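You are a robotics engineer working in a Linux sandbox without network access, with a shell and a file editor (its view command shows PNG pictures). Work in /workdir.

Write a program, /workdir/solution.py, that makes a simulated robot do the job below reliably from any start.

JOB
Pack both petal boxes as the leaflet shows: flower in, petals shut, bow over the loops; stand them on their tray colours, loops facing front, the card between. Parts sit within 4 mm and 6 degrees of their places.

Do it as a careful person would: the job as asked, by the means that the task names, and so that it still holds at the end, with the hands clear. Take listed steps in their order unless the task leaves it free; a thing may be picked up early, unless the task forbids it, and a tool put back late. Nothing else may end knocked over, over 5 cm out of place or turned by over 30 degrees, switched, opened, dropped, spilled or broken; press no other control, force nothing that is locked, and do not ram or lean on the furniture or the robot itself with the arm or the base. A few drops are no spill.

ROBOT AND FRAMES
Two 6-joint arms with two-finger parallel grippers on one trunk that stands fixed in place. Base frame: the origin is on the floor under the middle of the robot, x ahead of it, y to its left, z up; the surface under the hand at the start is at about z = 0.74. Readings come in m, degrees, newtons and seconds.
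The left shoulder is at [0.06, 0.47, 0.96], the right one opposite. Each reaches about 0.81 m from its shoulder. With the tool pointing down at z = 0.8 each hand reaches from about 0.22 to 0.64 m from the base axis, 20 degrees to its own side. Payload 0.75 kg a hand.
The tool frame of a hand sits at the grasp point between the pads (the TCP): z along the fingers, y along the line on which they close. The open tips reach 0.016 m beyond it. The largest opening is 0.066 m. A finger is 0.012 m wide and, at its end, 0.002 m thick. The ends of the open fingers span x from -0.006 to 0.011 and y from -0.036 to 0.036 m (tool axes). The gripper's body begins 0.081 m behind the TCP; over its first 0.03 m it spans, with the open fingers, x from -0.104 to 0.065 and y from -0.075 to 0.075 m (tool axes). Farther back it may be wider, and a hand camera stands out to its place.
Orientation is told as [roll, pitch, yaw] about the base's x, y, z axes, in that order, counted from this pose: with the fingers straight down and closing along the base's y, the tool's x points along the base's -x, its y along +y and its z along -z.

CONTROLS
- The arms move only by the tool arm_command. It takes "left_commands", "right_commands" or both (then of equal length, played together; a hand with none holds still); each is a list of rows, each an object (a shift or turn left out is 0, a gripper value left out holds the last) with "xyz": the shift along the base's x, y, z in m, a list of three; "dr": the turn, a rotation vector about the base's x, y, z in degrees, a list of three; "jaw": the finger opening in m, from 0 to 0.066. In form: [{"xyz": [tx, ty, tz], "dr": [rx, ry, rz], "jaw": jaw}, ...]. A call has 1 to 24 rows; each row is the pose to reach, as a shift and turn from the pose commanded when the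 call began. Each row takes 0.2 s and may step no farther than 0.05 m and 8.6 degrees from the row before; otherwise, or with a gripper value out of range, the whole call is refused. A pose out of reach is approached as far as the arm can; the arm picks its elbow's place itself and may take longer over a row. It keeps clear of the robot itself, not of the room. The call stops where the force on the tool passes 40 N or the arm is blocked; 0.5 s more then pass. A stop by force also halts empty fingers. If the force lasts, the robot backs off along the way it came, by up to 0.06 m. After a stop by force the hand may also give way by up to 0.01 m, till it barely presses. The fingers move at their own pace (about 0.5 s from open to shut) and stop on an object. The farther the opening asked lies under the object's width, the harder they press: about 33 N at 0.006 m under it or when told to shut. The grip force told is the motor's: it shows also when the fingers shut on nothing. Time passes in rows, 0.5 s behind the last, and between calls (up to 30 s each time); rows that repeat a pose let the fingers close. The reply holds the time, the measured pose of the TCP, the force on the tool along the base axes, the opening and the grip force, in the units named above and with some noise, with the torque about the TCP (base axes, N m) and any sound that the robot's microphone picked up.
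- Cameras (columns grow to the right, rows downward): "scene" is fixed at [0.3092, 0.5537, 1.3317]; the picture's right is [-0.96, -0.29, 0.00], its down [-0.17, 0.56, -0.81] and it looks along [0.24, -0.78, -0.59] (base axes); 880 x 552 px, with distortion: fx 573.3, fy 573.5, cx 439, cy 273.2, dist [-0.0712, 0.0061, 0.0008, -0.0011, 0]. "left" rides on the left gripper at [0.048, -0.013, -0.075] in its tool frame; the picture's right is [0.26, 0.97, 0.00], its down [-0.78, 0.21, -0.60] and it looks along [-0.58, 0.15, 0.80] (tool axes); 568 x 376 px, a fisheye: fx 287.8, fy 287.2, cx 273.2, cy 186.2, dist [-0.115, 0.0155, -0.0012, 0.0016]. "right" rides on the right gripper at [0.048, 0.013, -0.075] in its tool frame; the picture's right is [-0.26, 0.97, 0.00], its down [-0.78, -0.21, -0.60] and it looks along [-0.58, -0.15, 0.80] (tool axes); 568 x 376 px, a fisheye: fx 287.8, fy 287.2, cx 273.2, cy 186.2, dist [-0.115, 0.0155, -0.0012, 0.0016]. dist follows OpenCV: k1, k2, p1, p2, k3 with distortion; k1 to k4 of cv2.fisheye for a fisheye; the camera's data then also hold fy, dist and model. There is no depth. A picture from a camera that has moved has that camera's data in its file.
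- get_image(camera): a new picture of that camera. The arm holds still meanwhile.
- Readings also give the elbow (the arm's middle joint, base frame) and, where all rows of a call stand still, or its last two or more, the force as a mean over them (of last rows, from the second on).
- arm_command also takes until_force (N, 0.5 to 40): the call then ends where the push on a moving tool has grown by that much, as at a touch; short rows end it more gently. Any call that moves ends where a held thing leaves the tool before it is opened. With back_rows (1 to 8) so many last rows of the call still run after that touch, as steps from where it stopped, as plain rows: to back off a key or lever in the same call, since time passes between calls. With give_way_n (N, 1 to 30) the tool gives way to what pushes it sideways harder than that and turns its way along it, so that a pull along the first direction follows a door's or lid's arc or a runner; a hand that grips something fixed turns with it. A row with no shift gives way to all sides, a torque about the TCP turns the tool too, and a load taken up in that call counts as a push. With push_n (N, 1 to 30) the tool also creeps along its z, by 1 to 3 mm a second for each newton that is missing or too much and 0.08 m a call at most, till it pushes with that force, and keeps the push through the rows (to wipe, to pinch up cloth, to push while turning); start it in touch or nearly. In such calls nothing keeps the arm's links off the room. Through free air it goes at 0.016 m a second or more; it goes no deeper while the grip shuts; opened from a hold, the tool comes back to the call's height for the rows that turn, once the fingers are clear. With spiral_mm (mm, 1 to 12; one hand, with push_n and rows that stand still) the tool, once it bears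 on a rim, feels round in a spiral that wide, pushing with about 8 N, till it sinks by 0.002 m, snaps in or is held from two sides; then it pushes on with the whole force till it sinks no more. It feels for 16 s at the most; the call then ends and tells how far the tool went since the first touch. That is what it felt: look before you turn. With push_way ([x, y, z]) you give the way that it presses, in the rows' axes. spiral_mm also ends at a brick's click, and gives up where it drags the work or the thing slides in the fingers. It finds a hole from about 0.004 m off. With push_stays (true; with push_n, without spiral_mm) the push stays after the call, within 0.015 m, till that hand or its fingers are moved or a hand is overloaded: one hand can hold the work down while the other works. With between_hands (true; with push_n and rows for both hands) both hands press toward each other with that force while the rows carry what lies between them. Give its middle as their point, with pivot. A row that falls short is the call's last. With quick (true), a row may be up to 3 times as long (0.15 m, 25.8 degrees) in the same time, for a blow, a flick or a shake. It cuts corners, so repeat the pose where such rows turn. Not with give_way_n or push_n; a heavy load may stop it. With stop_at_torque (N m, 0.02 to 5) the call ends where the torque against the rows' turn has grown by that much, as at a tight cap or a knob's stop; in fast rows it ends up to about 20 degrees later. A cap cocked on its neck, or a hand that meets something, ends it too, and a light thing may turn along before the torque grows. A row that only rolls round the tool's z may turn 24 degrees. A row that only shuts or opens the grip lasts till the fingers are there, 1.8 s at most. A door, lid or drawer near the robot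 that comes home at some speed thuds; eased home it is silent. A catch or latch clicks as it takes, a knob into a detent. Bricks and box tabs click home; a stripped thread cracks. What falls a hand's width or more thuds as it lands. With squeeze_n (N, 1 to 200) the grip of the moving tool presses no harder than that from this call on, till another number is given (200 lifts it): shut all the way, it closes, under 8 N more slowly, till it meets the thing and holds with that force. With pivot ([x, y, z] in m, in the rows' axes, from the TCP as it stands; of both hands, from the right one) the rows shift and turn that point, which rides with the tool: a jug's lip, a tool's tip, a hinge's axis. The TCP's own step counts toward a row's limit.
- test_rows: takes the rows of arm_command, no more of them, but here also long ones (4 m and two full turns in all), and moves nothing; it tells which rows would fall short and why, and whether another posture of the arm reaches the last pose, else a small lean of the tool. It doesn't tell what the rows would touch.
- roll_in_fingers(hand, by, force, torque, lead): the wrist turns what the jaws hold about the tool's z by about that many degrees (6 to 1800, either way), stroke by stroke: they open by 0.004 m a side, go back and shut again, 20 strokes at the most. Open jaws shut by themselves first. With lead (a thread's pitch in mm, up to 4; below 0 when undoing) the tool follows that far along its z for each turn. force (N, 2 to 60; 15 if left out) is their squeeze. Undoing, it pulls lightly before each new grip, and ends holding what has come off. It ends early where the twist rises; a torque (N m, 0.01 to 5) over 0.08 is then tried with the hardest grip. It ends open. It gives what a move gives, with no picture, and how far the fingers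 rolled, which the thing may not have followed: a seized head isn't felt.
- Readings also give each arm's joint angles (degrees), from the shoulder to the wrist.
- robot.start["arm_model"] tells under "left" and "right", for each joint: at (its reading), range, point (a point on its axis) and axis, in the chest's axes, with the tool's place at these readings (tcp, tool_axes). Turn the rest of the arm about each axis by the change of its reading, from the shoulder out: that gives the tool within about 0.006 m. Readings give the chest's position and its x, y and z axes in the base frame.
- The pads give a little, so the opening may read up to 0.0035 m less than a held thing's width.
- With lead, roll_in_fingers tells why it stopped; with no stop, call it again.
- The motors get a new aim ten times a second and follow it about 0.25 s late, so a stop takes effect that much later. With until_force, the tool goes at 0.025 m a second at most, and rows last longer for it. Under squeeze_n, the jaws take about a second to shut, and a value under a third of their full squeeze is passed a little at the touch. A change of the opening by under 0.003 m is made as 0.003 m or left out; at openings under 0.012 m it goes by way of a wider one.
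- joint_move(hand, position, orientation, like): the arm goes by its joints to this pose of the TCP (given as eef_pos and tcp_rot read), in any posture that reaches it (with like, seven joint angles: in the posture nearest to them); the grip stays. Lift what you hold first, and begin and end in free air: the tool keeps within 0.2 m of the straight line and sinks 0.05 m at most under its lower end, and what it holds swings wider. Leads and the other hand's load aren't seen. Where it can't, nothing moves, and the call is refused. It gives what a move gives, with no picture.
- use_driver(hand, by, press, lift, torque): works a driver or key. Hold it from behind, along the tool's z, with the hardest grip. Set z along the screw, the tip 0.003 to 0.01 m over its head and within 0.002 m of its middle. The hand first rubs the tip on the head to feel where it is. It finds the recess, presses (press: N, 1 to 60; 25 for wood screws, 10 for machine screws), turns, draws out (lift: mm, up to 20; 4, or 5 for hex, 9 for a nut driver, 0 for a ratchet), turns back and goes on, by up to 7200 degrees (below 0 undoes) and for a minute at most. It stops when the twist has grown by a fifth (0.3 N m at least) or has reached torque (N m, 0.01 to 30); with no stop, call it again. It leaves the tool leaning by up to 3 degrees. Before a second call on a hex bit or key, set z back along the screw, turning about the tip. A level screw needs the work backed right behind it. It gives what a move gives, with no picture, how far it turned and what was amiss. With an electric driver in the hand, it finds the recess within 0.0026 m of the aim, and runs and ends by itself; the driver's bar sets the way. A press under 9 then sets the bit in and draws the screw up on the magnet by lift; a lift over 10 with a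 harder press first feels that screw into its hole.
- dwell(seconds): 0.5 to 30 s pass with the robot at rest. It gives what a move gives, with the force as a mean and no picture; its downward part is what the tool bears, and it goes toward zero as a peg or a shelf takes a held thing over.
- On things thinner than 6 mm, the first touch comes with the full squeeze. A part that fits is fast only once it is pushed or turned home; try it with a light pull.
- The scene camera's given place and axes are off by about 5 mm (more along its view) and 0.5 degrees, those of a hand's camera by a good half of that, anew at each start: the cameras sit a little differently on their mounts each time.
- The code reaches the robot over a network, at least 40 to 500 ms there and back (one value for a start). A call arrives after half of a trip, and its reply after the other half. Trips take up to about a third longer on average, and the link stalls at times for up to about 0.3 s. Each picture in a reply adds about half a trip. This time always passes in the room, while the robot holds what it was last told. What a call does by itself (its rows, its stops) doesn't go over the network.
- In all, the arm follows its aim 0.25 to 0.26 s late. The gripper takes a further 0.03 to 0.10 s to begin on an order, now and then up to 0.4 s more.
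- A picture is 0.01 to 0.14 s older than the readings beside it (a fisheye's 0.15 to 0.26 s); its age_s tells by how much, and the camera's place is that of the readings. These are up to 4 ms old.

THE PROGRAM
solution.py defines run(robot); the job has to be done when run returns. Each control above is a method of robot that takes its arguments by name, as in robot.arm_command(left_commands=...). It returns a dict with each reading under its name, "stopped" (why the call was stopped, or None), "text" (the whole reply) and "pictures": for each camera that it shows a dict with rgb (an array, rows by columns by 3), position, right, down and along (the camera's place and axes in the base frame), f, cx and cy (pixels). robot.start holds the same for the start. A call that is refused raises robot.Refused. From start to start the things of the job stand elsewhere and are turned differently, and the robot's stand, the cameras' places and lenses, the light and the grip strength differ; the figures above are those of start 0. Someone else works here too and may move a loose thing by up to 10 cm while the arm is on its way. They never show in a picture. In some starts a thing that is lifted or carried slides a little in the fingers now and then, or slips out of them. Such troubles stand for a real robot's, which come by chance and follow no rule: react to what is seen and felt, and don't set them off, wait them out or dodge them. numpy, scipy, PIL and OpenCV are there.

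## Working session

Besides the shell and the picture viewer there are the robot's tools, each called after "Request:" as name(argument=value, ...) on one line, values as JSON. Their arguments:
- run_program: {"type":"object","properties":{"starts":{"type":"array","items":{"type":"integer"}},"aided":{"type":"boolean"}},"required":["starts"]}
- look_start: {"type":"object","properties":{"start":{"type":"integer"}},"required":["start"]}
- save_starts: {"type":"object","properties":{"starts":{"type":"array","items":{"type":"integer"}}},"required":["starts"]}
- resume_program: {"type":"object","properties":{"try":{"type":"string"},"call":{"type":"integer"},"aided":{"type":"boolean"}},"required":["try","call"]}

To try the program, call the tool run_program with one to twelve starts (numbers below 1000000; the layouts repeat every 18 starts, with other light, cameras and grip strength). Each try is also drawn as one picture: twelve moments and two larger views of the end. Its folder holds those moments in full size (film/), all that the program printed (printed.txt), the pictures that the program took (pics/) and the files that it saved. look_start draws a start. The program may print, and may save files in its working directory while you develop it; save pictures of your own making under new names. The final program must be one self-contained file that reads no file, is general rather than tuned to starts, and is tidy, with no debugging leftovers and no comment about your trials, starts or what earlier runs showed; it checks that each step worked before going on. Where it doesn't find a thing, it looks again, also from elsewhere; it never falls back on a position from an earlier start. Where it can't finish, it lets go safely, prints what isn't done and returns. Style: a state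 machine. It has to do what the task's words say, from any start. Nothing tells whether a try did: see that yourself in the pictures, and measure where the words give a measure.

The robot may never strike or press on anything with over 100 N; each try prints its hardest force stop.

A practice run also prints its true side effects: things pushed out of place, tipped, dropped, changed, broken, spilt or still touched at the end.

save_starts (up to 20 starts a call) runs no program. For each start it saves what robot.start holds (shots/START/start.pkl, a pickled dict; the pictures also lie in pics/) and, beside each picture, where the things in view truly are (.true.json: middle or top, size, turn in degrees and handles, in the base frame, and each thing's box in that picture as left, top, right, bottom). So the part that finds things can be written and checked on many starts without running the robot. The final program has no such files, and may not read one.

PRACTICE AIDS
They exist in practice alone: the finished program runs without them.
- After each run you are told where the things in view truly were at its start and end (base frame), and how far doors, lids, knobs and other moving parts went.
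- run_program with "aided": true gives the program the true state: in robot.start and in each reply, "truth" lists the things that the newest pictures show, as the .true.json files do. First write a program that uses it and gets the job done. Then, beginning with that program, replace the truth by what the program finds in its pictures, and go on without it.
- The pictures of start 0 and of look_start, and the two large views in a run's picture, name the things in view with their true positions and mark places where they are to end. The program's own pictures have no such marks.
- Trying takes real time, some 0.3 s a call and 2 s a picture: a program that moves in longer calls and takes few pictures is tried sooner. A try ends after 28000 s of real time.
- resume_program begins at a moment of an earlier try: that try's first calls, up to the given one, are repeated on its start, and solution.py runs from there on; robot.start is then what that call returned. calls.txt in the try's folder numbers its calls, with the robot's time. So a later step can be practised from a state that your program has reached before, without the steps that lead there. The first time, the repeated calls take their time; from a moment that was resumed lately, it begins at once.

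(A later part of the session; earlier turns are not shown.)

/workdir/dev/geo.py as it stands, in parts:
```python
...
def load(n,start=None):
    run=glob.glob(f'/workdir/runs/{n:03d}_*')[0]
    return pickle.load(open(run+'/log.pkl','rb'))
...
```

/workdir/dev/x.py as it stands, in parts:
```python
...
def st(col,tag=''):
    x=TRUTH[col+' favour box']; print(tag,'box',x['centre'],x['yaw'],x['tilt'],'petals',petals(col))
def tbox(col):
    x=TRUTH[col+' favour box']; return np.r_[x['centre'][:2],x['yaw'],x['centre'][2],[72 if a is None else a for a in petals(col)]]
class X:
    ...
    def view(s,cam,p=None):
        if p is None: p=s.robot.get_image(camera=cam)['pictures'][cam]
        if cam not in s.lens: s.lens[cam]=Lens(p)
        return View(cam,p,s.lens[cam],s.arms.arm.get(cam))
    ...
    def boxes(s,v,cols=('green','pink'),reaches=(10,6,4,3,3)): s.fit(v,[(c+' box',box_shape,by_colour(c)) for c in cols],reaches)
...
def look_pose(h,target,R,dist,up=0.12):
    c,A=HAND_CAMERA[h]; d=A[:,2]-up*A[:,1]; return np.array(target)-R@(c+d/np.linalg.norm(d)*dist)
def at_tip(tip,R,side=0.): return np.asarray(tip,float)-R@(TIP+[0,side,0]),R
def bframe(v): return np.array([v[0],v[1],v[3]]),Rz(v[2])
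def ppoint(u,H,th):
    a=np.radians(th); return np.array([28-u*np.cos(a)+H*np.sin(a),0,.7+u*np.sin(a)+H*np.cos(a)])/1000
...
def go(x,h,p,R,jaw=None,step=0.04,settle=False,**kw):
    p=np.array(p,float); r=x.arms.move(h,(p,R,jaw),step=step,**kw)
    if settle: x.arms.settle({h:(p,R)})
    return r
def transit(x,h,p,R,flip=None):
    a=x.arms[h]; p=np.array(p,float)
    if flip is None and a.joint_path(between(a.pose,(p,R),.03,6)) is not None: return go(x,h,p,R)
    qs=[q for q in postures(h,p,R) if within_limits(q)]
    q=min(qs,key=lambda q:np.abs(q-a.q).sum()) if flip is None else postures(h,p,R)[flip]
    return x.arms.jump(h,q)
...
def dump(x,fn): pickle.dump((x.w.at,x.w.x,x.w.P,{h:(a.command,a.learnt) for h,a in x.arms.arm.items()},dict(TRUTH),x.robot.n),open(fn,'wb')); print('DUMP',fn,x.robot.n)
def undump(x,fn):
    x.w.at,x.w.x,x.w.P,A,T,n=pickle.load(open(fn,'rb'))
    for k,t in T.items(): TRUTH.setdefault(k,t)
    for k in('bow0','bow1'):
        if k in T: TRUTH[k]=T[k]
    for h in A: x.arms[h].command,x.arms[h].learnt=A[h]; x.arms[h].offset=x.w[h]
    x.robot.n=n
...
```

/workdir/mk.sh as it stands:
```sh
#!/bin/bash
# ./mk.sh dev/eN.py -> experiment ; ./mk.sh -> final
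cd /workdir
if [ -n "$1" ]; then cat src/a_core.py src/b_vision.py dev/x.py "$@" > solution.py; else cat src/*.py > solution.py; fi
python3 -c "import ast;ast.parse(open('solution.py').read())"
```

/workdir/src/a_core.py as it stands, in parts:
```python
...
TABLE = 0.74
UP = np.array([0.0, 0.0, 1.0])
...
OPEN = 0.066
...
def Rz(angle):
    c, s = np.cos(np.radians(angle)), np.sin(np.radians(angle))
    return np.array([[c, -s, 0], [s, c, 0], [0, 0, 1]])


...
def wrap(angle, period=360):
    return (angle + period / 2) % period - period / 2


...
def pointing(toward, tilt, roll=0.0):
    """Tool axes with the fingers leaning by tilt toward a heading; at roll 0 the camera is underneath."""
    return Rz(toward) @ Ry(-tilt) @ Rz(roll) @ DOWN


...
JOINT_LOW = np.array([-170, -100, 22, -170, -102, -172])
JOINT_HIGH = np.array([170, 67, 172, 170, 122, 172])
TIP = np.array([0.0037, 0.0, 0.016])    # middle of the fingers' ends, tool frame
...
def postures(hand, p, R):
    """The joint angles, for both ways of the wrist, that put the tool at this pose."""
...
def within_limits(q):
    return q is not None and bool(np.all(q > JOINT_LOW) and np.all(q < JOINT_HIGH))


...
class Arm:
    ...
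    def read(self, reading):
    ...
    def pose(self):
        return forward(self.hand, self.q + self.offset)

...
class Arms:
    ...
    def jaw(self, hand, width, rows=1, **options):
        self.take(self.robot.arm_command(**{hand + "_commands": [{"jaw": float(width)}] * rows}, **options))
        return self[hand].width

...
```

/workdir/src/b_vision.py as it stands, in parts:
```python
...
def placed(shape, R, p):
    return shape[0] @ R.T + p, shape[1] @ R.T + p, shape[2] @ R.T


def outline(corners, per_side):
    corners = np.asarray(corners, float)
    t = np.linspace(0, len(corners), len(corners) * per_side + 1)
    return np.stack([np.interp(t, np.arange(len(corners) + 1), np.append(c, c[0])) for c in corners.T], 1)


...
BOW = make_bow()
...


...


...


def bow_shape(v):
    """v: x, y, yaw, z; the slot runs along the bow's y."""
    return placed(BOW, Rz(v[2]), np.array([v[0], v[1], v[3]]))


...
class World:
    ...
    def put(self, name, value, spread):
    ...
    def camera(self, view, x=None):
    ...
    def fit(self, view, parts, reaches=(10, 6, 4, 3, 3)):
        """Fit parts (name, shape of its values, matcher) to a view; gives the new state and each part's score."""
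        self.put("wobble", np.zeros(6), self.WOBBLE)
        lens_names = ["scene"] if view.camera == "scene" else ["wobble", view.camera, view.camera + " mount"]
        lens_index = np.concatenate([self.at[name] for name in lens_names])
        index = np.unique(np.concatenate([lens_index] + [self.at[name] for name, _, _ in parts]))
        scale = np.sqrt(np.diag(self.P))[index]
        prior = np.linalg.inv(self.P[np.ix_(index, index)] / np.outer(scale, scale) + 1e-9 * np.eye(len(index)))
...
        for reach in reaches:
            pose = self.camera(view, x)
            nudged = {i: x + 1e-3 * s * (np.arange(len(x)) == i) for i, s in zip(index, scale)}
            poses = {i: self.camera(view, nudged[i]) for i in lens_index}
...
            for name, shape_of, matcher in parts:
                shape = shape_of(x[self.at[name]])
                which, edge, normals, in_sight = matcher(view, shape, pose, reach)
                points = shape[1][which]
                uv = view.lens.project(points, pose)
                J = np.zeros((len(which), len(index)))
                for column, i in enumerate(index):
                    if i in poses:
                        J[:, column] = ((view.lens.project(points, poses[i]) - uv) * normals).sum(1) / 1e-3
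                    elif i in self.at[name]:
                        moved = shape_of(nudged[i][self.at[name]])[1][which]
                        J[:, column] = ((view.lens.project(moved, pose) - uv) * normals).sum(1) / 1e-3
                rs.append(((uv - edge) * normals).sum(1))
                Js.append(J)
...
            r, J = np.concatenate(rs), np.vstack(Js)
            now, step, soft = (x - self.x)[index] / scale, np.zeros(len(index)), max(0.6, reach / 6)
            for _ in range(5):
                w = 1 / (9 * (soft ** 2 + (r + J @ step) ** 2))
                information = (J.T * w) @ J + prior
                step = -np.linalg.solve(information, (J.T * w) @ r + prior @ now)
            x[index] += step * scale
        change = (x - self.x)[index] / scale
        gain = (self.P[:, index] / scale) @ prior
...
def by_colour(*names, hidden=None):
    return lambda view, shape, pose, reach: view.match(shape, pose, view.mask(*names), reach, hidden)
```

```bash
cd /workdir; python3 - <<'E'
import re
s=open('src/b_vision.py').read()
s=s.replace('''                good, seen = scores.get(name, (0, 0)) if reach is None else (0, 0)
                scores[name] = (good + int((np.abs(rs[-1]) < 1.3).sum()), seen + in_sight)
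''','''                scores.append((int((np.abs(rs[-1]) < 1.3).sum()), in_sight))
''').replace('''        x, scores = self.x.copy(), {}
''','''        x = self.x.copy()
''').replace('''            rs, Js = [], []
''','''            rs, Js, scores = [], [], []
''')
s=s.replace('''def bow_shape(v):''','''def panel(corners, per_side=6):
    ring = outline(corners, per_side)
    return np.array([corners], float), (ring[1:] + ring[:-1]) / 2, ring[1:] - ring[:-1]


def pocket_shape(v, end, eye):
    """v: the tray's x, y, yaw; as much of the felt at one end of it (-1 or 1) as shows from the eye."""
    middle = np.array([v[0], v[1], TABLE]) + Rz(v[2])[:, 0] * end * POCKET_AT
    eye = Rz(-v[2]) @ (eye - middle)
    rim = eye[:2] + (np.array([[-POCKET_HALF], [POCKET_HALF]]) - eye[:2]) * (eye[2] - POCKET_FLOOR) / (eye[2] - POCKET_RIM)
    (x0, y0), (x1, y1) = np.clip(rim, -POCKET_HALF, POCKET_HALF)
    return placed(panel([[x, y, POCKET_FLOOR] for x, y in ((x0, y0), (x1, y0), (x1, y1), (x0, y1))], 10), Rz(v[2]), middle)


def bow_shape(v):''').replace("POCKET_AT, POCKET_HALF, POCKET_FLOOR, TRAY_TOP = 0.09, 0.0297, 0.007, 0.018","POCKET_AT, POCKET_HALF, POCKET_FLOOR, POCKET_RIM, TRAY_TOP = 0.09, 0.0297, 0.007, 0.0165, 0.018")
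open('src/b_vision.py','w').write(s)
E
cat >> dev/x.py <<'E'
def ttray():
    t=TRUTH['wooden favour tray']; return np.r_[t['centre'][:2],t['yaw']]
def tray_parts(x,v):
    eye=x.w.camera(v)[0]
    return [('tray',lambda t,e=e:pocket_shape(t,e,eye),by_colour(c+' felt')) for e,c in((-1,'green'),(1,'pink'))]
def pocket(t,col): return np.r_[t[:2],TABLE]+Rz(t[2])[:,0]*POCKET_AT*(1 if col=='pink' else -1)
def bestR(x,h,tip,Rs):
    def cost(R):
        qs=[q for q in postures(h,*at_tip(tip,R)) if within_limits(q)]
        return min([np.abs(q-x.arms[h].q).sum() for q in qs],default=1e9)
    return min(Rs,key=cost)
E
cat > dev/e16.py <<'E'
def main(x):
    undump(x,'/workdir/runs/015_start9/d0.pkl'); A=x.arms; col='green'; h='left'
    x.w.put('tray',ttray(),[.004,.004,1.5]); P=pocket(ttray(),col)
    for R in (pointing(-40,10),pointing(0,20)):
        transit(x,h,look_pose(h,P,R,.2),R); v=x.view(h); x.fit(v,tray_parts(x,v)+[('green box',box_shape,by_colour('green'))],(20,14,10,6,4,3,3))
    print('tray',x.w['tray']-ttray())
    v=x.w['green box']; o,Z=bframe(v); t=x.w['tray']; target=pocket(t,col)+UP*TRAY_TOP
    k=max((1,3),key=lambda k:-(Z@Rz(90*k))[0,0]); out=v[2]+90*k
    spin=wrap(t[2]-90-out,180)
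    tip=o+Rz(out)@ppoint(8.5,44,72); R=bestR(x,h,tip,[pointing(out+180,15,r) for r in(90,-90)])
    transit(x,h,*at_tip(tip-R[:,2]*.09,R)); x.boxes(x.view(h),('green',))
    o,Z=bframe(x.w['green box']); tip=o+Rz(out)@ppoint(9.5,44,72)
    go(x,h,*at_tip(tip-R[:,2]*.025,R),jaw=.02); go(x,h,*at_tip(tip,R),step=.008)
    A.jaw(h,0,squeeze_n=10); go(x,h,*at_tip(tip+UP*.06,R),step=.01)
    R2=Rz(spin)@R; tip2=target+Rz(spin)@(tip-o)
    go(x,h,*at_tip(tip2+UP*.04,R2),step=.02); st(col,'carried'); x.view(h)
    go(x,h,*at_tip(tip2,R2),step=.01); st(col,'set')
    A.jaw(h,.02); go(x,h,*at_tip(tip2-R2[:,2]*.09,R2)); A.jaw(h,OPEN); vv=x.view(h); st(col,'away'); print('true pocket',P,ttray())
    x.w.put('green box',np.r_[target[:2],v[2]+spin,TABLE+.017,[72]*4],[.005,.005,4,1e-3,5,5,5,5]); x.boxes(vv,('green',),(20,14,10,6,4,3,3)); print(x.w['green box'][:4]*[1e3,1e3,1,1e3],target*1e3)
    c=np.array(TRUTH['yellow wax rose']['centre']); R=pointing(-40,0); c[2]=TABLE+.007
    transit(x,h,*at_tip(c+UP*.1,R)); go(x,h,*at_tip(c,R),step=.015); A.jaw(h,0,squeeze_n=6); print('rose',A[h].width)
    o,Z=bframe(x.w['green box']); go(x,h,*at_tip(c+UP*.12,R)); R=pointing(-35,5); go(x,h,*at_tip(o+UP*.1,R)); go(x,h,*at_tip(o+UP*.009,R),step=.015); A.jaw(h,.046)
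    go(x,h,*at_tip(o+UP*.07,R)); x.view(h); st(col,'rose in'); print(TRUTH['yellow wax rose']['centre']); dump(x,'d2.pkl')
    R=pointing(10,4); go(x,h,*at_tip(o+UP*.04,R),jaw=0.0)
    for d in (.031,.028,.026,.024,.022,.020):
        go(x,h,*at_tip(o+UP*d,R),step=.003,free=False); x.view(h); st(col,'push %.3f at %.4f F %s'%(d,(A[h].pose[0]+A[h].pose[1]@TIP-o)[2],A[h].force))
    go(x,h,*at_tip(o+UP*.11,R),step=.01); A.jaw(h,OPEN); x.view(h); x.view('scene'); st(col,'out'); dump(x,'d3.pkl')
E
./mk.sh dev/e16.py
```

```text
(no output)
```

Request:
resume_program(try="015_start9", call=18, aided=true)

```text
start 9: the program ran to its end; ended at 100 s after 43 calls; force stops 0; side effects: none; picture: runs/016_start9/film.png
truly, at the start (base frame, m): wooden favour tray middle [0.51, -0.004, 0.749], turned -80.0 degrees; green favour box middle [0.374, -0.015, 0.74], turned 61.0 degrees; yellow wax rose middle [0.258, 0.172, 0.755], turned -19.0 degrees; ribbon bow middle [0.438, 0.282, 0.746], turned 169.0 degrees; pink favour box middle [0.398, -0.227, 0.74], turned 99.0 degrees; purple wax peony middle [0.394, -0.398, 0.75], turned -135.0 degrees; ribbon bow middle [0.259, -0.261, 0.746], turned 107.0 degrees; greeting card middle [0.519, -0.218, 0.773], turned -95.0 degrees; pink box front loop petal middle [0.407, -0.283, 0.757], turned to 72.1 degrees (shut 0.0, open 70.0); pink box left petal middle [0.348, -0.235, 0.752], turned to 72.2 degrees (shut 0.0, open 70.0); pink box right petal middle [0.448, -0.219, 0.752], turned to 72.2 degrees (shut 0.0, open 70.0); pink box back loop petal middle [0.389, -0.171, 0.757], turned to 72.1 degrees (shut 0.0, open 70.0); card holder middle [0.519, -0.218, 0.75], turned -95.0 degrees; green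 box left petal middle [0.33, 0.009, 0.752], turned to 72.2 degrees (shut 0.0, open 70.0); green box back loop petal middle [0.401, 0.035, 0.757], turned to 72.1 degrees (shut 0.0, open 70.0); green box front loop petal middle [0.346, -0.065, 0.757], turned to 72.1 degrees (shut 0.0, open 70.0)
truly, at the end (base frame, m): wooden favour tray middle [0.51, -0.004, 0.749], turned -80.0 degrees; green favour box middle [0.494, 0.085, 0.749], turned 100.0 degrees; yellow wax rose middle [0.498, 0.085, 0.764], turned -14.0 degrees; ribbon bow middle [0.438, 0.282, 0.746], turned 169.0 degrees; pink favour box middle [0.398, -0.227, 0.74], turned 99.0 degrees; purple wax peony middle [0.394, -0.398, 0.75], turned -135.0 degrees; ribbon bow middle [0.259, -0.261, 0.746], turned 107.0 degrees; greeting card middle [0.519, -0.218, 0.773], turned -95.0 degrees; green box front loop petal middle [0.499, 0.056, 0.782], turned to 13.5 degrees (shut 0.0, open 70.0); green box back loop petal middle [0.489, 0.115, 0.782], turned to 16.6 degrees (shut 0.0, open 70.0); green box right petal middle [0.527, 0.09, 0.773], turned to 21.3 degrees (shut 0.0, open 70.0); green box left petal middle [0.463, 0.079, 0.774], turned to 17.5 degrees (shut 0.0, open 70.0); pink box left petal middle [0.348, -0.235, 0.752], turned to 72.2 degrees (shut 0.0, open 70.0); pink box front loop petal middle [0.407, -0.283, 0.757], turned to 72.1 degrees (shut 0.0, open 70.0); pink box back loop petal middle [0.389, -0.171, 0.757], turned to 72.1 degrees (shut 0.0, open 70.0); favour box leaflet middle [0.726, -0.101, 0.873], turned -93.0 degrees
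truly, parts that move: pink box front loop petal turns from 0 (shut) to 70 (open) degrees: 72.1 at the start, 72.1 to 72.1 on the way, 72.1 at the end; pink box left petal turns from 0 (shut) to 70 (open) degrees: 72.2 at the start, 72.2 to 72.2 on the way, 72.2 at the end; pink box right petal turns from 0 (shut) to 70 (open) degrees: 72.2 at the start, 72.2 to 72.2 on the way, 72.2 at the end; pink box back loop petal turns from 0 (shut) to 70 (open) degrees: 72.1 at the start, 72.1 to 72.1 on the way, 72.1 at the end; green box left petal turns from 0 (shut) to 70 (open) degrees: 72.2 at the start, 17.2 to 84 on the way, 17.5 at the end; green box back loop petal turns from 0 (shut) to 70 (open) degrees: 72.1 at the start, 16.4 to 72.1 on the way, 16.6 at the end; green box front loop petal turns from 0 (shut) to 70 (open) degrees: 72.1 at the start, 13.5 to 72.1 on the way, 13.5 at the end; green box right petal turns from 0 (shut) to 70 (open) degrees: 72.2 at the start, 21 to 73.4 on the way, 21.3 at the end
  fit left [(16, 33), (19, 23), (104, 109)] 2
  fit left [(21, 35), (6, 8), (85, 103)] 2
tray [0.   0.01 0.11]
  fit left [(114, 116)] 1
carried box [0.491, 0.086, 0.786] 100.0 18 petals [71.6, 84.0, 71.6, 72.7]
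set box [0.492, 0.087, 0.757] 100.0 1 petals [63.7, 66.2, 71.5, 72.8]
away box [0.493, 0.087, 0.756] 100.0 1 petals [61.9, 67.5, 71.4, 73.0]
true pocket [0.49 0.08 0.74] [  0.51  -0.   -80.  ]
  fit left [(113, 116)] 5
[494.31  90.58 100.14 756.24] [494.45  89.96 758.  ]
rose 0.0358
rose in box [0.494, 0.086, 0.756] 100.0 0 petals [60.8, 66.8, 70.5, 73.4]
[0.497, 0.086, 0.771]
DUMP d2.pkl 44
push 0.031 at 0.0307 F [ 1.4 -0.9  1.7] box [0.494, 0.086, 0.756] 100.0 0 petals [60.8, 66.8, 70.5, 73.4]
push 0.028 at 0.0281 F [0.9 0.  2.9] box [0.494, 0.085, 0.755] 100.0 0 petals [53.6, 59.8, 59.6, 62.1]
push 0.026 at 0.0263 F [ 0.4 -0.4  2.3] box [0.494, 0.086, 0.753] 100.0 0 petals [23.0, 34.8, 44.5, 45.5]
push 0.024 at 0.0231 F [-9.7  7.9  1.2] box [0.494, 0.085, 0.75] 100.0 0 petals [17.3, 20.7, 22.6, 27.6]
push 0.022 at 0.0218 F [ 6.4 -6.   0.2] box [0.494, 0.085, 0.749] 100.0 0 petals [16.4, 17.4, 15.2, 22.3]
push 0.020 at 0.0213 F [-4.2  2.9  3.9] box [0.494, 0.085, 0.749] 100.0 0 petals [17.3, 17.2, 14.3, 21.3]
out box [0.494, 0.085, 0.749] 100.0 0 petals [16.6, 17.5, 13.5, 21.3]
DUMP d3.pkl 61
```

```bash
cd /workdir; python3 dev/sheet.py 16 "[1,3,5,9,11,12]" 3 1
```

```text
14
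```

View /workdir/tmp/s.png

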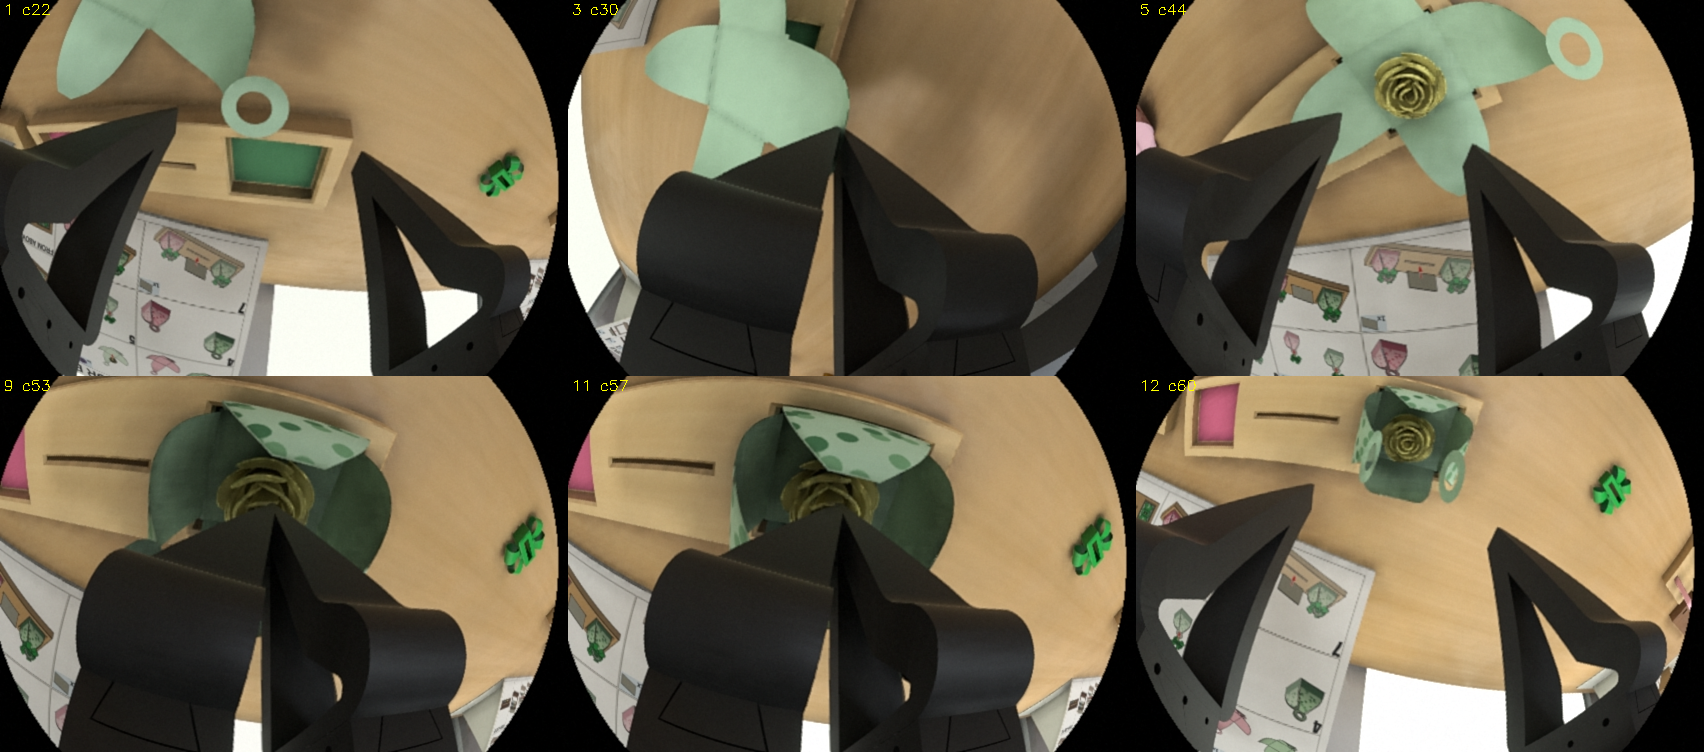

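```bash
cd /workdir
cat > dev/e17.py <<'E'
def main(x):
    undump(x,'/workdir/runs/016_start9/d3.pkl'); A=x.arms; col='green'; L,Rt='left','right'
    v=x.w['green box']; x.w.put('green box',np.r_[v[:3],.749,tbox(col)[4:]],[.003,.003,1,1e-3,3,3,3,3]); x.boxes(x.view(L),('green',))
    o,Z=bframe(x.w['green box']); yaw=x.w['green box'][2]; print(x.w['green box'])
    RR=pointing(yaw-90,78,0)
    transit(x,Rt,*at_tip(o+UP*.1-RR[:,2]*.1,RR)); x.boxes(x.view(Rt),('green',))
    go(x,Rt,*at_tip(o+UP*.05-RR[:,2]*.07,RR)); x.boxes(x.view(Rt),('green',))
    RL=bestR(x,L,o+UP*.05,[pointing(yaw,0,r) for r in(0,180)]); print(A[L].q)
    go(x,L,*at_tip(o+UP*.11,RL)); x.boxes(x.view(L),('green',)); o,Z=bframe(x.w['green box'])
    go(x,L,*at_tip(o+UP*.053,RL),step=.012); x.view(Rt); st(col,'L down')
    go(x,L,*at_tip(o+UP*.050,RL),jaw=.05,squeeze_n=4);go(x,L,*at_tip(o+UP*.045,RL)); A.jaw(L,.034,3); x.view(Rt); st(col,'L shut %.4f'%A[L].width)
    go(x,Rt,*at_tip(o+UP*.05+RR[:,2]*.008,RR),step=.012); x.view(Rt); st(col,'R in')
    A.jaw(Rt,.027,5,squeeze_n=4); x.view(Rt); x.view(L); x.view('scene'); st(col,'R shut %.4f'%A[Rt].width); dump(x,'d4.pkl')
    A.jaw(L,.066,4); x.view(Rt); st(col,'L open')
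    go(x,L,*at_tip(o+UP*.12,RL),step=.015); x.view(L); st(col,'L up'); dump(x,'d5.pkl')
E
./mk.sh dev/e17.py
```

```text
(no output)
```

Request:
resume_program(try="016_start9", call=61, aided=true)

```text
start 9: the program crashed; ended at 120 s after 13 calls; force stops 0; side effects: favour green left is still touched; favour green right is still touched; picture: runs/017_start9/film.png
truly, at the start (base frame, m): wooden favour tray middle [0.51, -0.004, 0.749], turned -80.0 degrees; green favour box middle [0.374, -0.015, 0.74], turned 61.0 degrees; yellow wax rose middle [0.258, 0.172, 0.755], turned -19.0 degrees; ribbon bow middle [0.438, 0.282, 0.746], turned 169.0 degrees; pink favour box middle [0.398, -0.227, 0.74], turned 99.0 degrees; purple wax peony middle [0.394, -0.398, 0.75], turned -135.0 degrees; ribbon bow middle [0.259, -0.261, 0.746], turned 107.0 degrees; greeting card middle [0.519, -0.218, 0.773], turned -95.0 degrees; pink box front loop petal middle [0.407, -0.283, 0.757], turned to 72.1 degrees (shut 0.0, open 70.0); pink box left petal middle [0.348, -0.235, 0.752], turned to 72.2 degrees (shut 0.0, open 70.0); pink box right petal middle [0.448, -0.219, 0.752], turned to 72.2 degrees (shut 0.0, open 70.0); pink box back loop petal middle [0.389, -0.171, 0.757], turned to 72.1 degrees (shut 0.0, open 70.0); card holder middle [0.519, -0.218, 0.75], turned -95.0 degrees; green box left petal middle [0.33, 0.009, 0.752], turned to 72.2 degrees (shut 0.0, open 70.0); green box back loop petal middle [0.401, 0.035, 0.757], turned to 72.1 degrees (shut 0.0, open 70.0); green box front loop petal middle [0.346, -0.065, 0.757], turned to 72.1 degrees (shut 0.0, open 70.0)
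truly, at the end (base frame, m): wooden favour tray middle [0.51, -0.004, 0.749], turned -80.0 degrees; green favour box middle [0.494, 0.084, 0.746], turned 100.0 degrees; yellow wax rose middle [0.497, 0.084, 0.762], turned -14.0 degrees; ribbon bow middle [0.438, 0.282, 0.746], turned 169.0 degrees; pink favour box middle [0.398, -0.227, 0.74], turned 99.0 degrees; purple wax peony middle [0.394, -0.398, 0.75], turned -135.0 degrees; ribbon bow middle [0.259, -0.261, 0.746], turned 107.0 degrees; greeting card middle [0.519, -0.218, 0.773], turned -95.0 degrees; green box front loop petal middle [0.499, 0.059, 0.78], turned to 7.7 degrees (shut 0.0, open 70.0); green box back loop petal middle [0.489, 0.113, 0.78], turned to 13.0 degrees (shut 0.0, open 70.0); green box right petal middle [0.518, 0.089, 0.771], turned to -0.0 degrees (shut 0.0, open 70.0); green box left petal middle [0.47, 0.08, 0.771], turned to -0.0 degrees (shut 0.0, open 70.0); pink box back loop petal middle [0.389, -0.171, 0.757], turned to 72.1 degrees (shut 0.0, open 70.0); favour box leaflet middle [0.726, -0.101, 0.873], turned -93.0 degrees; pink box right petal middle [0.448, -0.219, 0.752], turned to 72.2 degrees (shut 0.0, open 70.0); card holder middle [0.519, -0.218, 0.75], turned -95.0 degrees
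truly, parts that move: pink box front loop petal turns from 0 (shut) to 70 (open) degrees: 72.1 at the start, 72.1 to 72.1 on the way, 72.1 at the end; pink box left petal turns from 0 (shut) to 70 (open) degrees: 72.2 at the start, 72.2 to 72.2 on the way, 72.2 at the end; pink box right petal turns from 0 (shut) to 70 (open) degrees: 72.2 at the start, 72.2 to 72.2 on the way, 72.2 at the end; pink box back loop petal turns from 0 (shut) to 70 (open) degrees: 72.1 at the start, 72.1 to 72.1 on the way, 72.1 at the end; green box left petal turns from 0 (shut) to 70 (open) degrees: 72.2 at the start, -0 to 84 on the way, -0 at the end; green box back loop petal turns from 0 (shut) to 70 (open) degrees: 72.1 at the start, 11.6 to 72.1 on the way, 13 at the end; green box front loop petal turns from 0 (shut) to 70 (open) degrees: 72.1 at the start, 7.7 to 72.1 on the way, 7.7 at the end; green box right petal turns from 0 (shut) to 70 (open) degrees: 72.2 at the start, -0 to 73.4 on the way, -0 at the end
  fit left [(123, 139)] 1
[  0.49   0.09 100.01   0.75  16.39  17.22  12.94  20.54]
  fit right [(38, 77)] 2
  fit right [(61, 91)] 2
[41.08 49.94 42.85  0.82 83.5  50.97]
  fit left [(151, 166)] 1
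L down box [0.494, 0.085, 0.749] 100.0 0 petals [16.5, 17.5, 13.3, 21.0]
L shut 0.0328 box [0.494, 0.084, 0.746] 100.0 0 petals [12.9, -0.0, 7.7, -0.0]
Traceback (most recent call last):
  File "solution.py", line 734, in run
    try: main(x)
         ~~~~^^^
  File "solution.py", line 758, in main
    go(x,Rt,*at_tip(o+UP*.05+RR[:,2]*.008,RR),step=.012); x.view(Rt); st(col,'R in')
    ~~^^^^^^^^^^^^^^^^^^^^^^^^^^^^^^^^^^^^^^^^^^^^^^^^^^
  File "solution.py", line 703, in go
    p=np.array(p,float); r=x.arms.move(h,(p,R,jaw),step=step,**kw)
                           ~~~~~~~~~~~^^^^^^^^^^^^^^^^^^^^^^^^^^^^
  File "solution.py", line 254, in move
    return self.play({hand: self.plan(hand, waypoints, step)}, **options)
                            ~~~~~~~~~^^^^^^^^^^^^^^^^^^^^^^^
  File "solution.py", line 250, in plan
    raise Trouble(f"the {hand} arm cannot follow a path")
<run_path>.Trouble: the right arm cannot follow a path
```

```bash
cd /workdir; cat > tmp/pre.py <<'E'
import sys; sys.path.insert(0,'/workdir/dev')
exec(open('/workdir/src/a_core.py').read()); exec(open('/workdir/src/b_vision.py').read()); exec(open('/workdir/dev/x.py').read())
E
python3 - <<'E'
exec(open('/workdir/tmp/pre.py').read())
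o=np.array([.494,.085,.746])
for hd in (10,15,20):
  for t in (70,78):
    R=pointing(hd,t,0); print(hd,t,postures('right',*at_tip(o+UP*.05+R[:,2]*.008,R)))
import pickle
L=pickle.load(open('runs/017_start9/log.pkl','rb'))
print([ (j['range']) for j in L[0][1]['arm_model']['right']['joints']] if 'arm_model' in L[0][1] else pickle.load(open('shots/9/start.pkl','rb'))['arm_model']['right'])
print(L[-2][1]['right_joint angles'] if L[-2][0]=='move' else L[-1][1]['right_joint angles'])
E
```

```text
10 70 [array([ 65.03,  71.52,  43.65, -84.03,  50.73, 106.67]), array([ 65.03,  71.52,  43.65,  95.97, -50.73, -73.33])]
10 78 [array([ 65.73,  74.35,  43.53, -95.21,  54.26, 115.85]), array([ 65.73,  74.35,  43.53,  84.79, -54.26, -64.15])]
15 70 [array([ 63.98,  67.77,  51.65, -90.4 ,  45.15, 112.03]), array([ 63.98,  67.77,  51.65,  89.6 , -45.15, -67.97])]
15 78 [array([  64.64,   70.51,   51.87, -102.38,   49.74,  122.51]), array([ 64.64,  70.51,  51.87,  77.62, -49.74, -57.49])]
20 70 [array([ 62.76,  64.93,  57.79, -97.6 ,  40.06, 117.44]), array([ 62.76,  64.93,  57.79,  82.4 , -40.06, -62.56])]
20 78 [array([  63.37,   67.63,   58.24, -110.28,   45.73,  129.01]), array([ 63.37,  67.63,  58.24,  69.72, -45.73, -50.99])]Traceback (most recent call last):
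  File "<stdin>", line 8, in <module>
KeyError: 'joints'
```

```bash
cd /workdir; python3 -c "
import pickle
m=pickle.load(open('shots/9/start.pkl','rb'))['arm_model']['right']
print({k:(v['range'] if isinstance(v,dict) else '') for k,v in m.items()} if isinstance(m,dict) else m)"|cut -c1-600
cat > dev/e17.py <<'E'
def main(x):
    undump(x,'/workdir/runs/016_start9/d3.pkl'); A=x.arms; col='green'; L,Rt='left','right'
    v=x.w['green box']; x.w.put('green box',np.r_[v[:3],.749,tbox(col)[4:]],[.003,.003,1,1e-3,3,3,3,3]); x.boxes(x.view(L),('green',))
    o,Z=bframe(x.w['green box']); yaw=x.w['green box'][2]
    RR=pointing(yaw-80,70,0)
    transit(x,Rt,*at_tip(o+UP*.1-RR[:,2]*.1,RR)); x.boxes(x.view(Rt),('green',))
    go(x,Rt,*at_tip(o+UP*.05-RR[:,2]*.07,RR)); x.boxes(x.view(Rt),('green',))
    RL=bestR(x,L,o+UP*.05,[pointing(yaw,0,r) for r in(0,180)])
    go(x,L,*at_tip(o+UP*.11,RL)); x.boxes(x.view(L),('green',)); o,Z=bframe(x.w['green box'])
    go(x,L,*at_tip(o+UP*.053,RL),step=.012)
    o[2]=.746
    go(x,L,*at_tip(o+UP*.052,RL),jaw=.05,squeeze_n=4);go(x,L,*at_tip(o+UP*.047,RL)); A.jaw(L,.032,3); x.view(Rt); st(col,'L shut %.4f'%A[L].width)
    go(x,Rt,*at_tip(o+UP*.049+RR[:,2]*.006,RR),step=.012); x.view(Rt); st(col,'R in')
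    A.jaw(Rt,.027,5,squeeze_n=4); x.view(Rt); x.view(L); x.view('scene'); st(col,'R shut %.4f'%A[Rt].width); dump(x,'d4.pkl')
    A.jaw(L,.066,4); x.view(Rt); st(col,'L open')
    go(x,L,*at_tip(o+UP*.12,RL),step=.015); x.view(L); st(col,'L up'); dump(x,'d5.pkl')
E
./mk.sh dev/e17.py
```

```text
{'at': '', 'range': '', 'point': '', 'axis': '', 'slides': '', 'tcp': '', 'tool_axes': ''}
```

Request:
resume_program(try="016_start9", call=61, aided=true)

```text
start 9: the program ran to its end; ended at 132 s after 22 calls; force stops 0; side effects: favour green back is still touched; favour green front is still touched; picture: runs/018_start9/film.png
truly, at the start (base frame, m): wooden favour tray middle [0.51, -0.004, 0.749], turned -80.0 degrees; green favour box middle [0.374, -0.015, 0.74], turned 61.0 degrees; yellow wax rose middle [0.258, 0.172, 0.755], turned -19.0 degrees; ribbon bow middle [0.438, 0.282, 0.746], turned 169.0 degrees; pink favour box middle [0.398, -0.227, 0.74], turned 99.0 degrees; purple wax peony middle [0.394, -0.398, 0.75], turned -135.0 degrees; ribbon bow middle [0.259, -0.261, 0.746], turned 107.0 degrees; greeting card middle [0.519, -0.218, 0.773], turned -95.0 degrees; pink box front loop petal middle [0.407, -0.283, 0.757], turned to 72.1 degrees (shut 0.0, open 70.0); pink box left petal middle [0.348, -0.235, 0.752], turned to 72.2 degrees (shut 0.0, open 70.0); pink box right petal middle [0.448, -0.219, 0.752], turned to 72.2 degrees (shut 0.0, open 70.0); pink box back loop petal middle [0.389, -0.171, 0.757], turned to 72.1 degrees (shut 0.0, open 70.0); card holder middle [0.519, -0.218, 0.75], turned -95.0 degrees; green box left petal middle [0.33, 0.009, 0.752], turned to 72.2 degrees (shut 0.0, open 70.0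); green box back loop petal middle [0.401, 0.035, 0.757], turned to 72.1 degrees (shut 0.0, open 70.0); green box front loop petal middle [0.346, -0.065, 0.757], turned to 72.1 degrees (shut 0.0, open 70.0)
truly, at the end (base frame, m): wooden favour tray middle [0.51, -0.003, 0.749], turned -80.0 degrees; green favour box middle [0.494, 0.087, 0.746], turned 100.0 degrees; yellow wax rose middle [0.497, 0.088, 0.761], turned -13.0 degrees; ribbon bow middle [0.438, 0.282, 0.746], turned 169.0 degrees; pink favour box middle [0.398, -0.227, 0.74], turned 99.0 degrees; purple wax peony middle [0.394, -0.398, 0.75], turned -135.0 degrees; ribbon bow middle [0.259, -0.261, 0.746], turned 107.0 degrees; greeting card middle [0.519, -0.218, 0.773], turned -95.0 degrees; green box front loop petal middle [0.498, 0.066, 0.779], turned to -0.0 degrees (shut 0.0, open 70.0); green box back loop petal middle [0.491, 0.108, 0.779], turned to -0.0 degrees (shut 0.0, open 70.0); green box left petal middle [0.463, 0.082, 0.771], turned to 17.5 degrees (shut 0.0, open 70.0); green box right petal middle [0.523, 0.093, 0.771], turned to 11.6 degrees (shut 0.0, open 70.0); pink box back loop petal middle [0.389, -0.171, 0.757], turned to 72.1 degrees (shut 0.0, open 70.0); favour box leaflet middle [0.726, -0.101, 0.873], turned -93.0 degrees; card holder middle [0.519, -0.218, 0.75], turned -95.0 degrees; pink box right petal middle [0.448, -0.219, 0.752], turned to 72.2 degrees (shut 0.0, open 70.0)
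truly, parts that move: pink box front loop petal turns from 0 (shut) to 70 (open) degrees: 72.1 at the start, 72.1 to 72.1 on the way, 72.1 at the end; pink box left petal turns from 0 (shut) to 70 (open) degrees: 72.2 at the start, 72.2 to 72.2 on the way, 72.2 at the end; pink box right petal turns from 0 (shut) to 70 (open) degrees: 72.2 at the start, 72.2 to 72.2 on the way, 72.2 at the end; pink box back loop petal turns from 0 (shut) to 70 (open) degrees: 72.1 at the start, 72.1 to 72.1 on the way, 72.1 at the end; green box left petal turns from 0 (shut) to 70 (open) degrees: 72.2 at the start, -0 to 72.2 on the way, 17.5 at the end; green box back loop petal turns from 0 (shut) to 70 (open) degrees: 72.1 at the start, -0 to 72.1 on the way, -0 at the end; green box front loop petal turns from 0 (shut) to 70 (open) degrees: 72.1 at the start, -0 to 72.1 on the way, -0 at the end; green box right petal turns from 0 (shut) to 70 (open) degrees: 21.3 at the start, -0 to 21.3 on the way, 11.6 at the end
  fit left [(125, 138)] 1
  fit right [(64, 103)] 4
  fit right [(80, 109)] 1
  fit left [(146, 160)] 2
L shut 0.0313 box [0.494, 0.085, 0.746] 100.0 0 petals [12.2, -0.0, 9.0, 0.0]
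R in box [0.494, 0.085, 0.746] 100.0 0 petals [12.2, 0.9, 9.0, 1.4]
R shut 0.0454 box [0.494, 0.085, 0.746] 100.0 0 petals [-0.0, 2.3, -0.0, 3.3]
DUMP d4.pkl 79
L open box [0.494, 0.085, 0.746] 100.0 0 petals [-0.0, 12.0, -0.0, 15.8]
L up box [0.494, 0.087, 0.746] 100.0 0 petals [-0.0, 17.5, -0.0, 11.5]
DUMP d5.pkl 83
```

```bash
cd /workdir; python3 dev/sheet.py 18 "[5,6,7,8,9,10]" 3 1; python3 -c "
import pickle
m=pickle.load(open('shots/9/start.pkl','rb'))['arm_model']['right']
print(m['range'])"
```

```text
11
[[-175.0, 175.0], [-104.0, 70.0], [0.0, 0.0], [2.0, 178.0], [-175.0, 175.0], [-105.0, 126.0], [-175.0, 175.0]]
```

View /workdir/tmp/s.png

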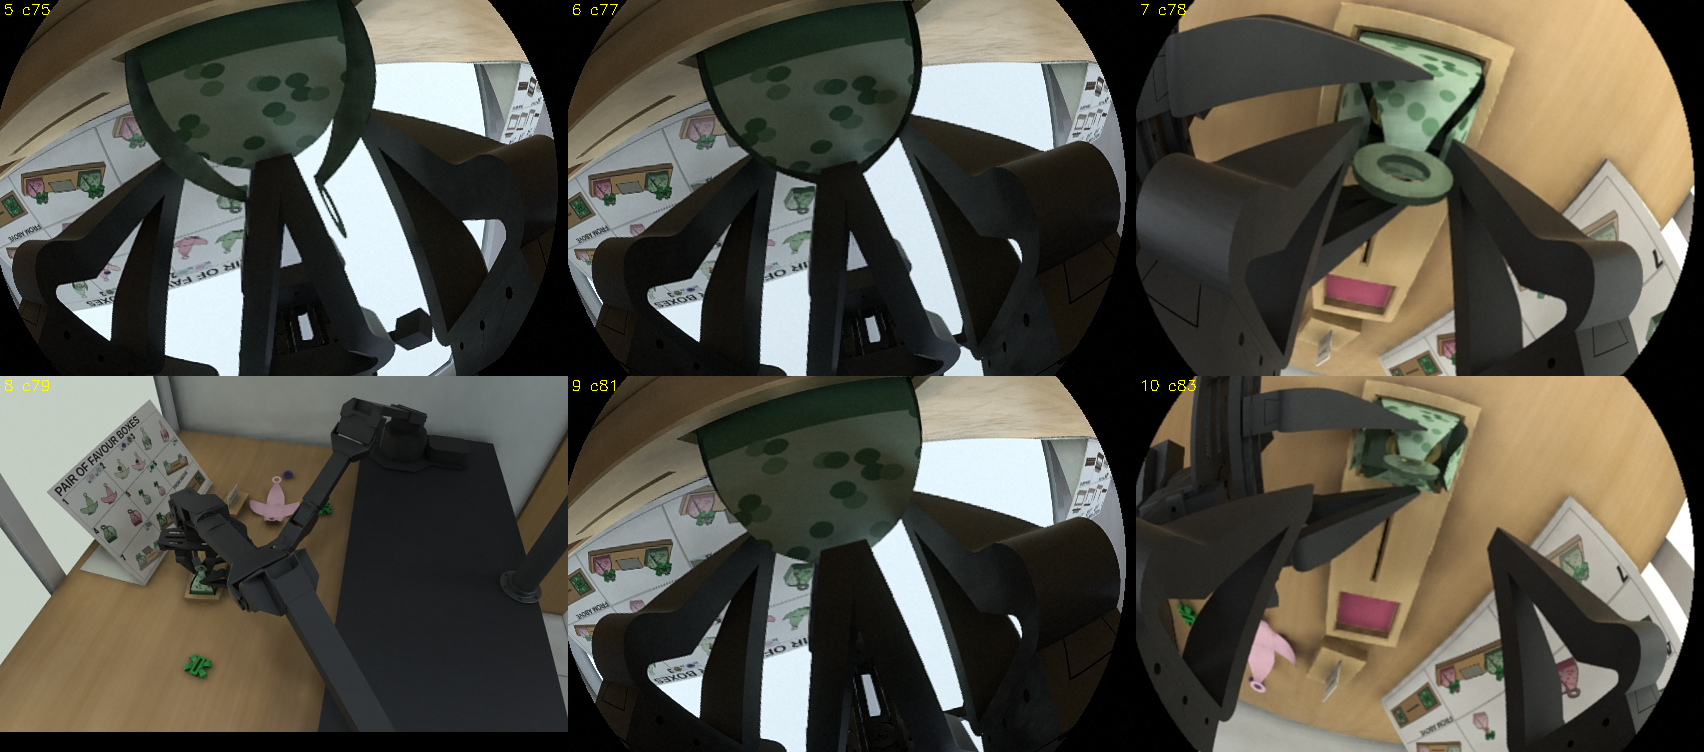

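```bash
cd /workdir
sed -i 's/POCKET_FLOOR, POCKET_RIM, TRAY_TOP = 0.09, 0.0297, 0.007,/POCKET_FLOOR, POCKET_RIM, TRAY_TOP = 0.09, 0.0297, 0.006,/; s/JOINT_HIGH = np.array(\[170, 67,/JOINT_HIGH = np.array([170, 68,/' src/b_vision.py src/a_core.py
cat >> dev/x.py <<'E'
def tbow(near):
    t=min((t for k,t in TRUTH.items() if k.startswith('bow')),key=lambda t:np.linalg.norm(np.subtract(t['centre'][:2],near[:2])))
    return np.r_[t['centre'][:2],t['yaw'],t['centre'][2]-.006,t['tilt']]
def tip_of(x,h): p,R=x.arms[h].pose; return p+R@TIP
E
cat > dev/e19.py <<'E'
def main(x):
    undump(x,'/workdir/runs/018_start9/d5.pkl'); A=x.arms; col='green'; L,Rt='left','right'
    x.w.put('green box',tbox(col)+[0,.003,0,0,0,0,0,0],[.003,.003,1,1e-3,1,3,1,3]); x.boxes(x.view(L),('green',))
    o,Z=bframe(x.w['green box']); yaw=x.w['green box'][2]; print(x.w['green box'])
    RR=pointing(yaw-82,72,0); A.jaw(Rt,.066)
    go(x,Rt,*at_tip(o+UP*.039-Z[:,1]*-.010,RR),step=.008); A.jaw(Rt,.044,5,squeeze_n=4); x.view(L); st(col,'R low %.4f'%A[Rt].width)
    b=tbow([.438,.282]); x.w.put('bow',b[:4],[.004,.004,2,1e-4]); c=np.r_[b[:2],TABLE]
    RL=pointing(b[2]-180,0,0)
    for R,d in ((pointing(-50,0),.16),(pointing(-70,30),.125)):
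        transit(x,L,look_pose(L,c,R,d),R); x.fit(x.view(L),[('bow',bow_shape,by_colour('bow'))],(20,14,10,6,4,3,3))
    go(x,L,*at_tip(c+UP*.04,RL)); x.fit(x.view(L),[('bow',bow_shape,by_colour('bow'))]); b=x.w['bow']; print(b); c=np.r_[b[:2],TABLE]
    RL=pointing(b[2]-180,0,0)
    go(x,L,*at_tip(c+UP*.003,RL),step=.01,settle=True); x.view(L); A.jaw(L,0,squeeze_n=8); print('bow w',A[L].width); x.fit(x.view(L),[('bow',bow_shape,by_colour('bow'))]); b=x.w['bow']; print(b,tbow(b))
    held=A[L].pose[1].T@(np.array([b[0],b[1],b[3]])-A[L].pose[0]); print('held',held*1e3)
    go(x,L,*at_tip(c+UP*.06,RL),step=.02); x.view(L); print(tbow(b)); go(x,L,*at_tip(c+UP*.13,RL))
    R2=Rz(wrap(yaw-b[2],180))@RL; print(postures(L,o+UP*.1-R2@held,R2))
    transit(x,L,o+UP*.12-R2@held,R2); x.boxes(x.view(L),('green',)); o,Z=bframe(x.w['green box'])
    go(x,L,o+UP*.093-R2@held,R2,settle=True); x.boxes(x.view(L),('green',)); x.view(Rt); x.view('scene'); st(col,'above'); print(x.w['green box'][:4]*[1e3,1e3,1,1e3],tbow(o)*[1e3,1e3,1,1e3,1],(A[L].pose[0]+A[L].pose[1]@held)*1e3)
    dump(x,'d6.pkl'); pickle.dump((held,R2),open('h.pkl','wb'))
E
./mk.sh dev/e19.py
```

```text
(no output)
```

Request:
resume_program(try="018_start9", call=83, aided=true)

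```text
start 9: the program ran to its end; ended at 170 s after 29 calls; force stops 0; side effects: favour green back is still touched; favour green front is still touched; favour bow a is still touched; picture: runs/019_start9/film.png
truly, at the start (base frame, m): wooden favour tray middle [0.51, -0.004, 0.749], turned -80.0 degrees; green favour box middle [0.374, -0.015, 0.74], turned 61.0 degrees; yellow wax rose middle [0.258, 0.172, 0.755], turned -19.0 degrees; ribbon bow middle [0.438, 0.282, 0.746], turned 169.0 degrees; pink favour box middle [0.398, -0.227, 0.74], turned 99.0 degrees; purple wax peony middle [0.394, -0.398, 0.75], turned -135.0 degrees; ribbon bow middle [0.259, -0.261, 0.746], turned 107.0 degrees; greeting card middle [0.519, -0.218, 0.773], turned -95.0 degrees; pink box front loop petal middle [0.407, -0.283, 0.757], turned to 72.1 degrees (shut 0.0, open 70.0); pink box left petal middle [0.348, -0.235, 0.752], turned to 72.2 degrees (shut 0.0, open 70.0); pink box right petal middle [0.448, -0.219, 0.752], turned to 72.2 degrees (shut 0.0, open 70.0); pink box back loop petal middle [0.389, -0.171, 0.757], turned to 72.1 degrees (shut 0.0, open 70.0); card holder middle [0.519, -0.218, 0.75], turned -95.0 degrees; green box left petal middle [0.33, 0.009, 0.752], turned to 72.2 degrees (shut 0.0, open 70.0); green box back loop petal middle [0.401, 0.035, 0.757], turned to 72.1 degrees (shut 0.0, open 70.0); green box front loop petal middle [0.346, -0.065, 0.757], turned to 72.1 degrees (shut 0.0, open 70.0)
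truly, at the end (base frame, m): wooden favour tray middle [0.51, -0.003, 0.749], turned -80.0 degrees; green favour box middle [0.494, 0.084, 0.746], turned 101.0 degrees; yellow wax rose middle [0.497, 0.085, 0.762], turned -13.0 degrees; ribbon bow middle [0.495, 0.087, 0.846], turned 100.0 degrees; pink favour box middle [0.398, -0.227, 0.74], turned 99.0 degrees; purple wax peony middle [0.394, -0.398, 0.75], turned -135.0 degrees; greeting card middle [0.519, -0.218, 0.773], turned -95.0 degrees; green box left petal middle [0.465, 0.078, 0.771], turned to 13.1 degrees (shut 0.0, open 70.0); green box front loop petal middle [0.498, 0.063, 0.779], turned to -0.0 degrees (shut 0.0, open 70.0); green box back loop petal middle [0.49, 0.105, 0.779], turned to -0.0 degrees (shut 0.0, open 70.0); green box right petal middle [0.525, 0.089, 0.772], turned to 14.3 degrees (shut 0.0, open 70.0); pink box back loop petal middle [0.389, -0.171, 0.757], turned to 72.1 degrees (shut 0.0, open 70.0); favour box leaflet middle [0.726, -0.101, 0.873], turned -93.0 degrees; pink box right petal middle [0.448, -0.219, 0.752], turned to 72.2 degrees (shut 0.0, open 70.0); card holder middle [0.519, -0.218, 0.75], turned -95.0 degrees; pink box left petal middle [0.348, -0.235, 0.752], turned to 72.2 degrees (shut 0.0, open 70.0)
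truly, parts that move: pink box front loop petal turns from 0 (shut) to 70 (open) degrees: 72.1 at the start, 72.1 to 72.1 on the way, 72.1 at the end; pink box left petal turns from 0 (shut) to 70 (open) degrees: 72.2 at the start, 72.2 to 72.2 on the way, 72.2 at the end; pink box right petal turns from 0 (shut) to 70 (open) degrees: 72.2 at the start, 72.2 to 72.2 on the way, 72.2 at the end; pink box back loop petal turns from 0 (shut) to 70 (open) degrees: 72.1 at the start, 72.1 to 72.1 on the way, 72.1 at the end; green box left petal turns from 0 (shut) to 70 (open) degrees: 72.2 at the start, -0 to 72.2 on the way, 13.1 at the end; green box back loop petal turns from 0 (shut) to 70 (open) degrees: 72.1 at the start, -0 to 72.1 on the way, -0 at the end; green box front loop petal turns from 0 (shut) to 70 (open) degrees: 72.1 at the start, -0 to 72.1 on the way, -0 at the end; green box right petal turns from 0 (shut) to 70 (open) degrees: 21.3 at the start, -0 to 21.3 on the way, 14.3 at the end
  fit left [(70, 98)] 1
[  0.5    0.09 100.03   0.75   0.04  16.61  -0.28  12.17]
R low 0.0553 box [0.495, 0.084, 0.746] 100.0 0 petals [-0.0, 15.3, -0.0, 13.0]
  fit left [(65, 83)] 1
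  fit left [(33, 73)] 0
  fit left [(72, 87)] 1
[  0.44   0.29 169.66   0.74]
bow w 0.0402
  fit left [(27, 41)] 1
[  0.44   0.29 169.66   0.74] [  0.44   0.28 169.     0.74   0.  ]
held [ 2.74 -0.13 18.16]
[  0.44   0.28 169.     0.8    0.  ]
[array([ 41.19,  55.07,  38.5 ,  -0.  ,  86.43, -38.79]), array([  41.19,   55.07,   38.5 , -180.  ,  -86.43,  141.21])]
  fit left [(16, 97)] 2
  fit left [(18, 94)] 2
above box [0.494, 0.084, 0.746] 101.0 0 petals [-0.0, 13.1, -0.0, 14.3]
[496.26  90.85 100.01 745.62] [495.  87. 100. 840.   0.] [496.06  91.15 839.03]
DUMP d6.pkl 112
```

```bash
cd /workdir; python3 dev/sheet.py 19 "[1,3,4,6,7,8,9,10,11]" 3 1
```

```text
12
```

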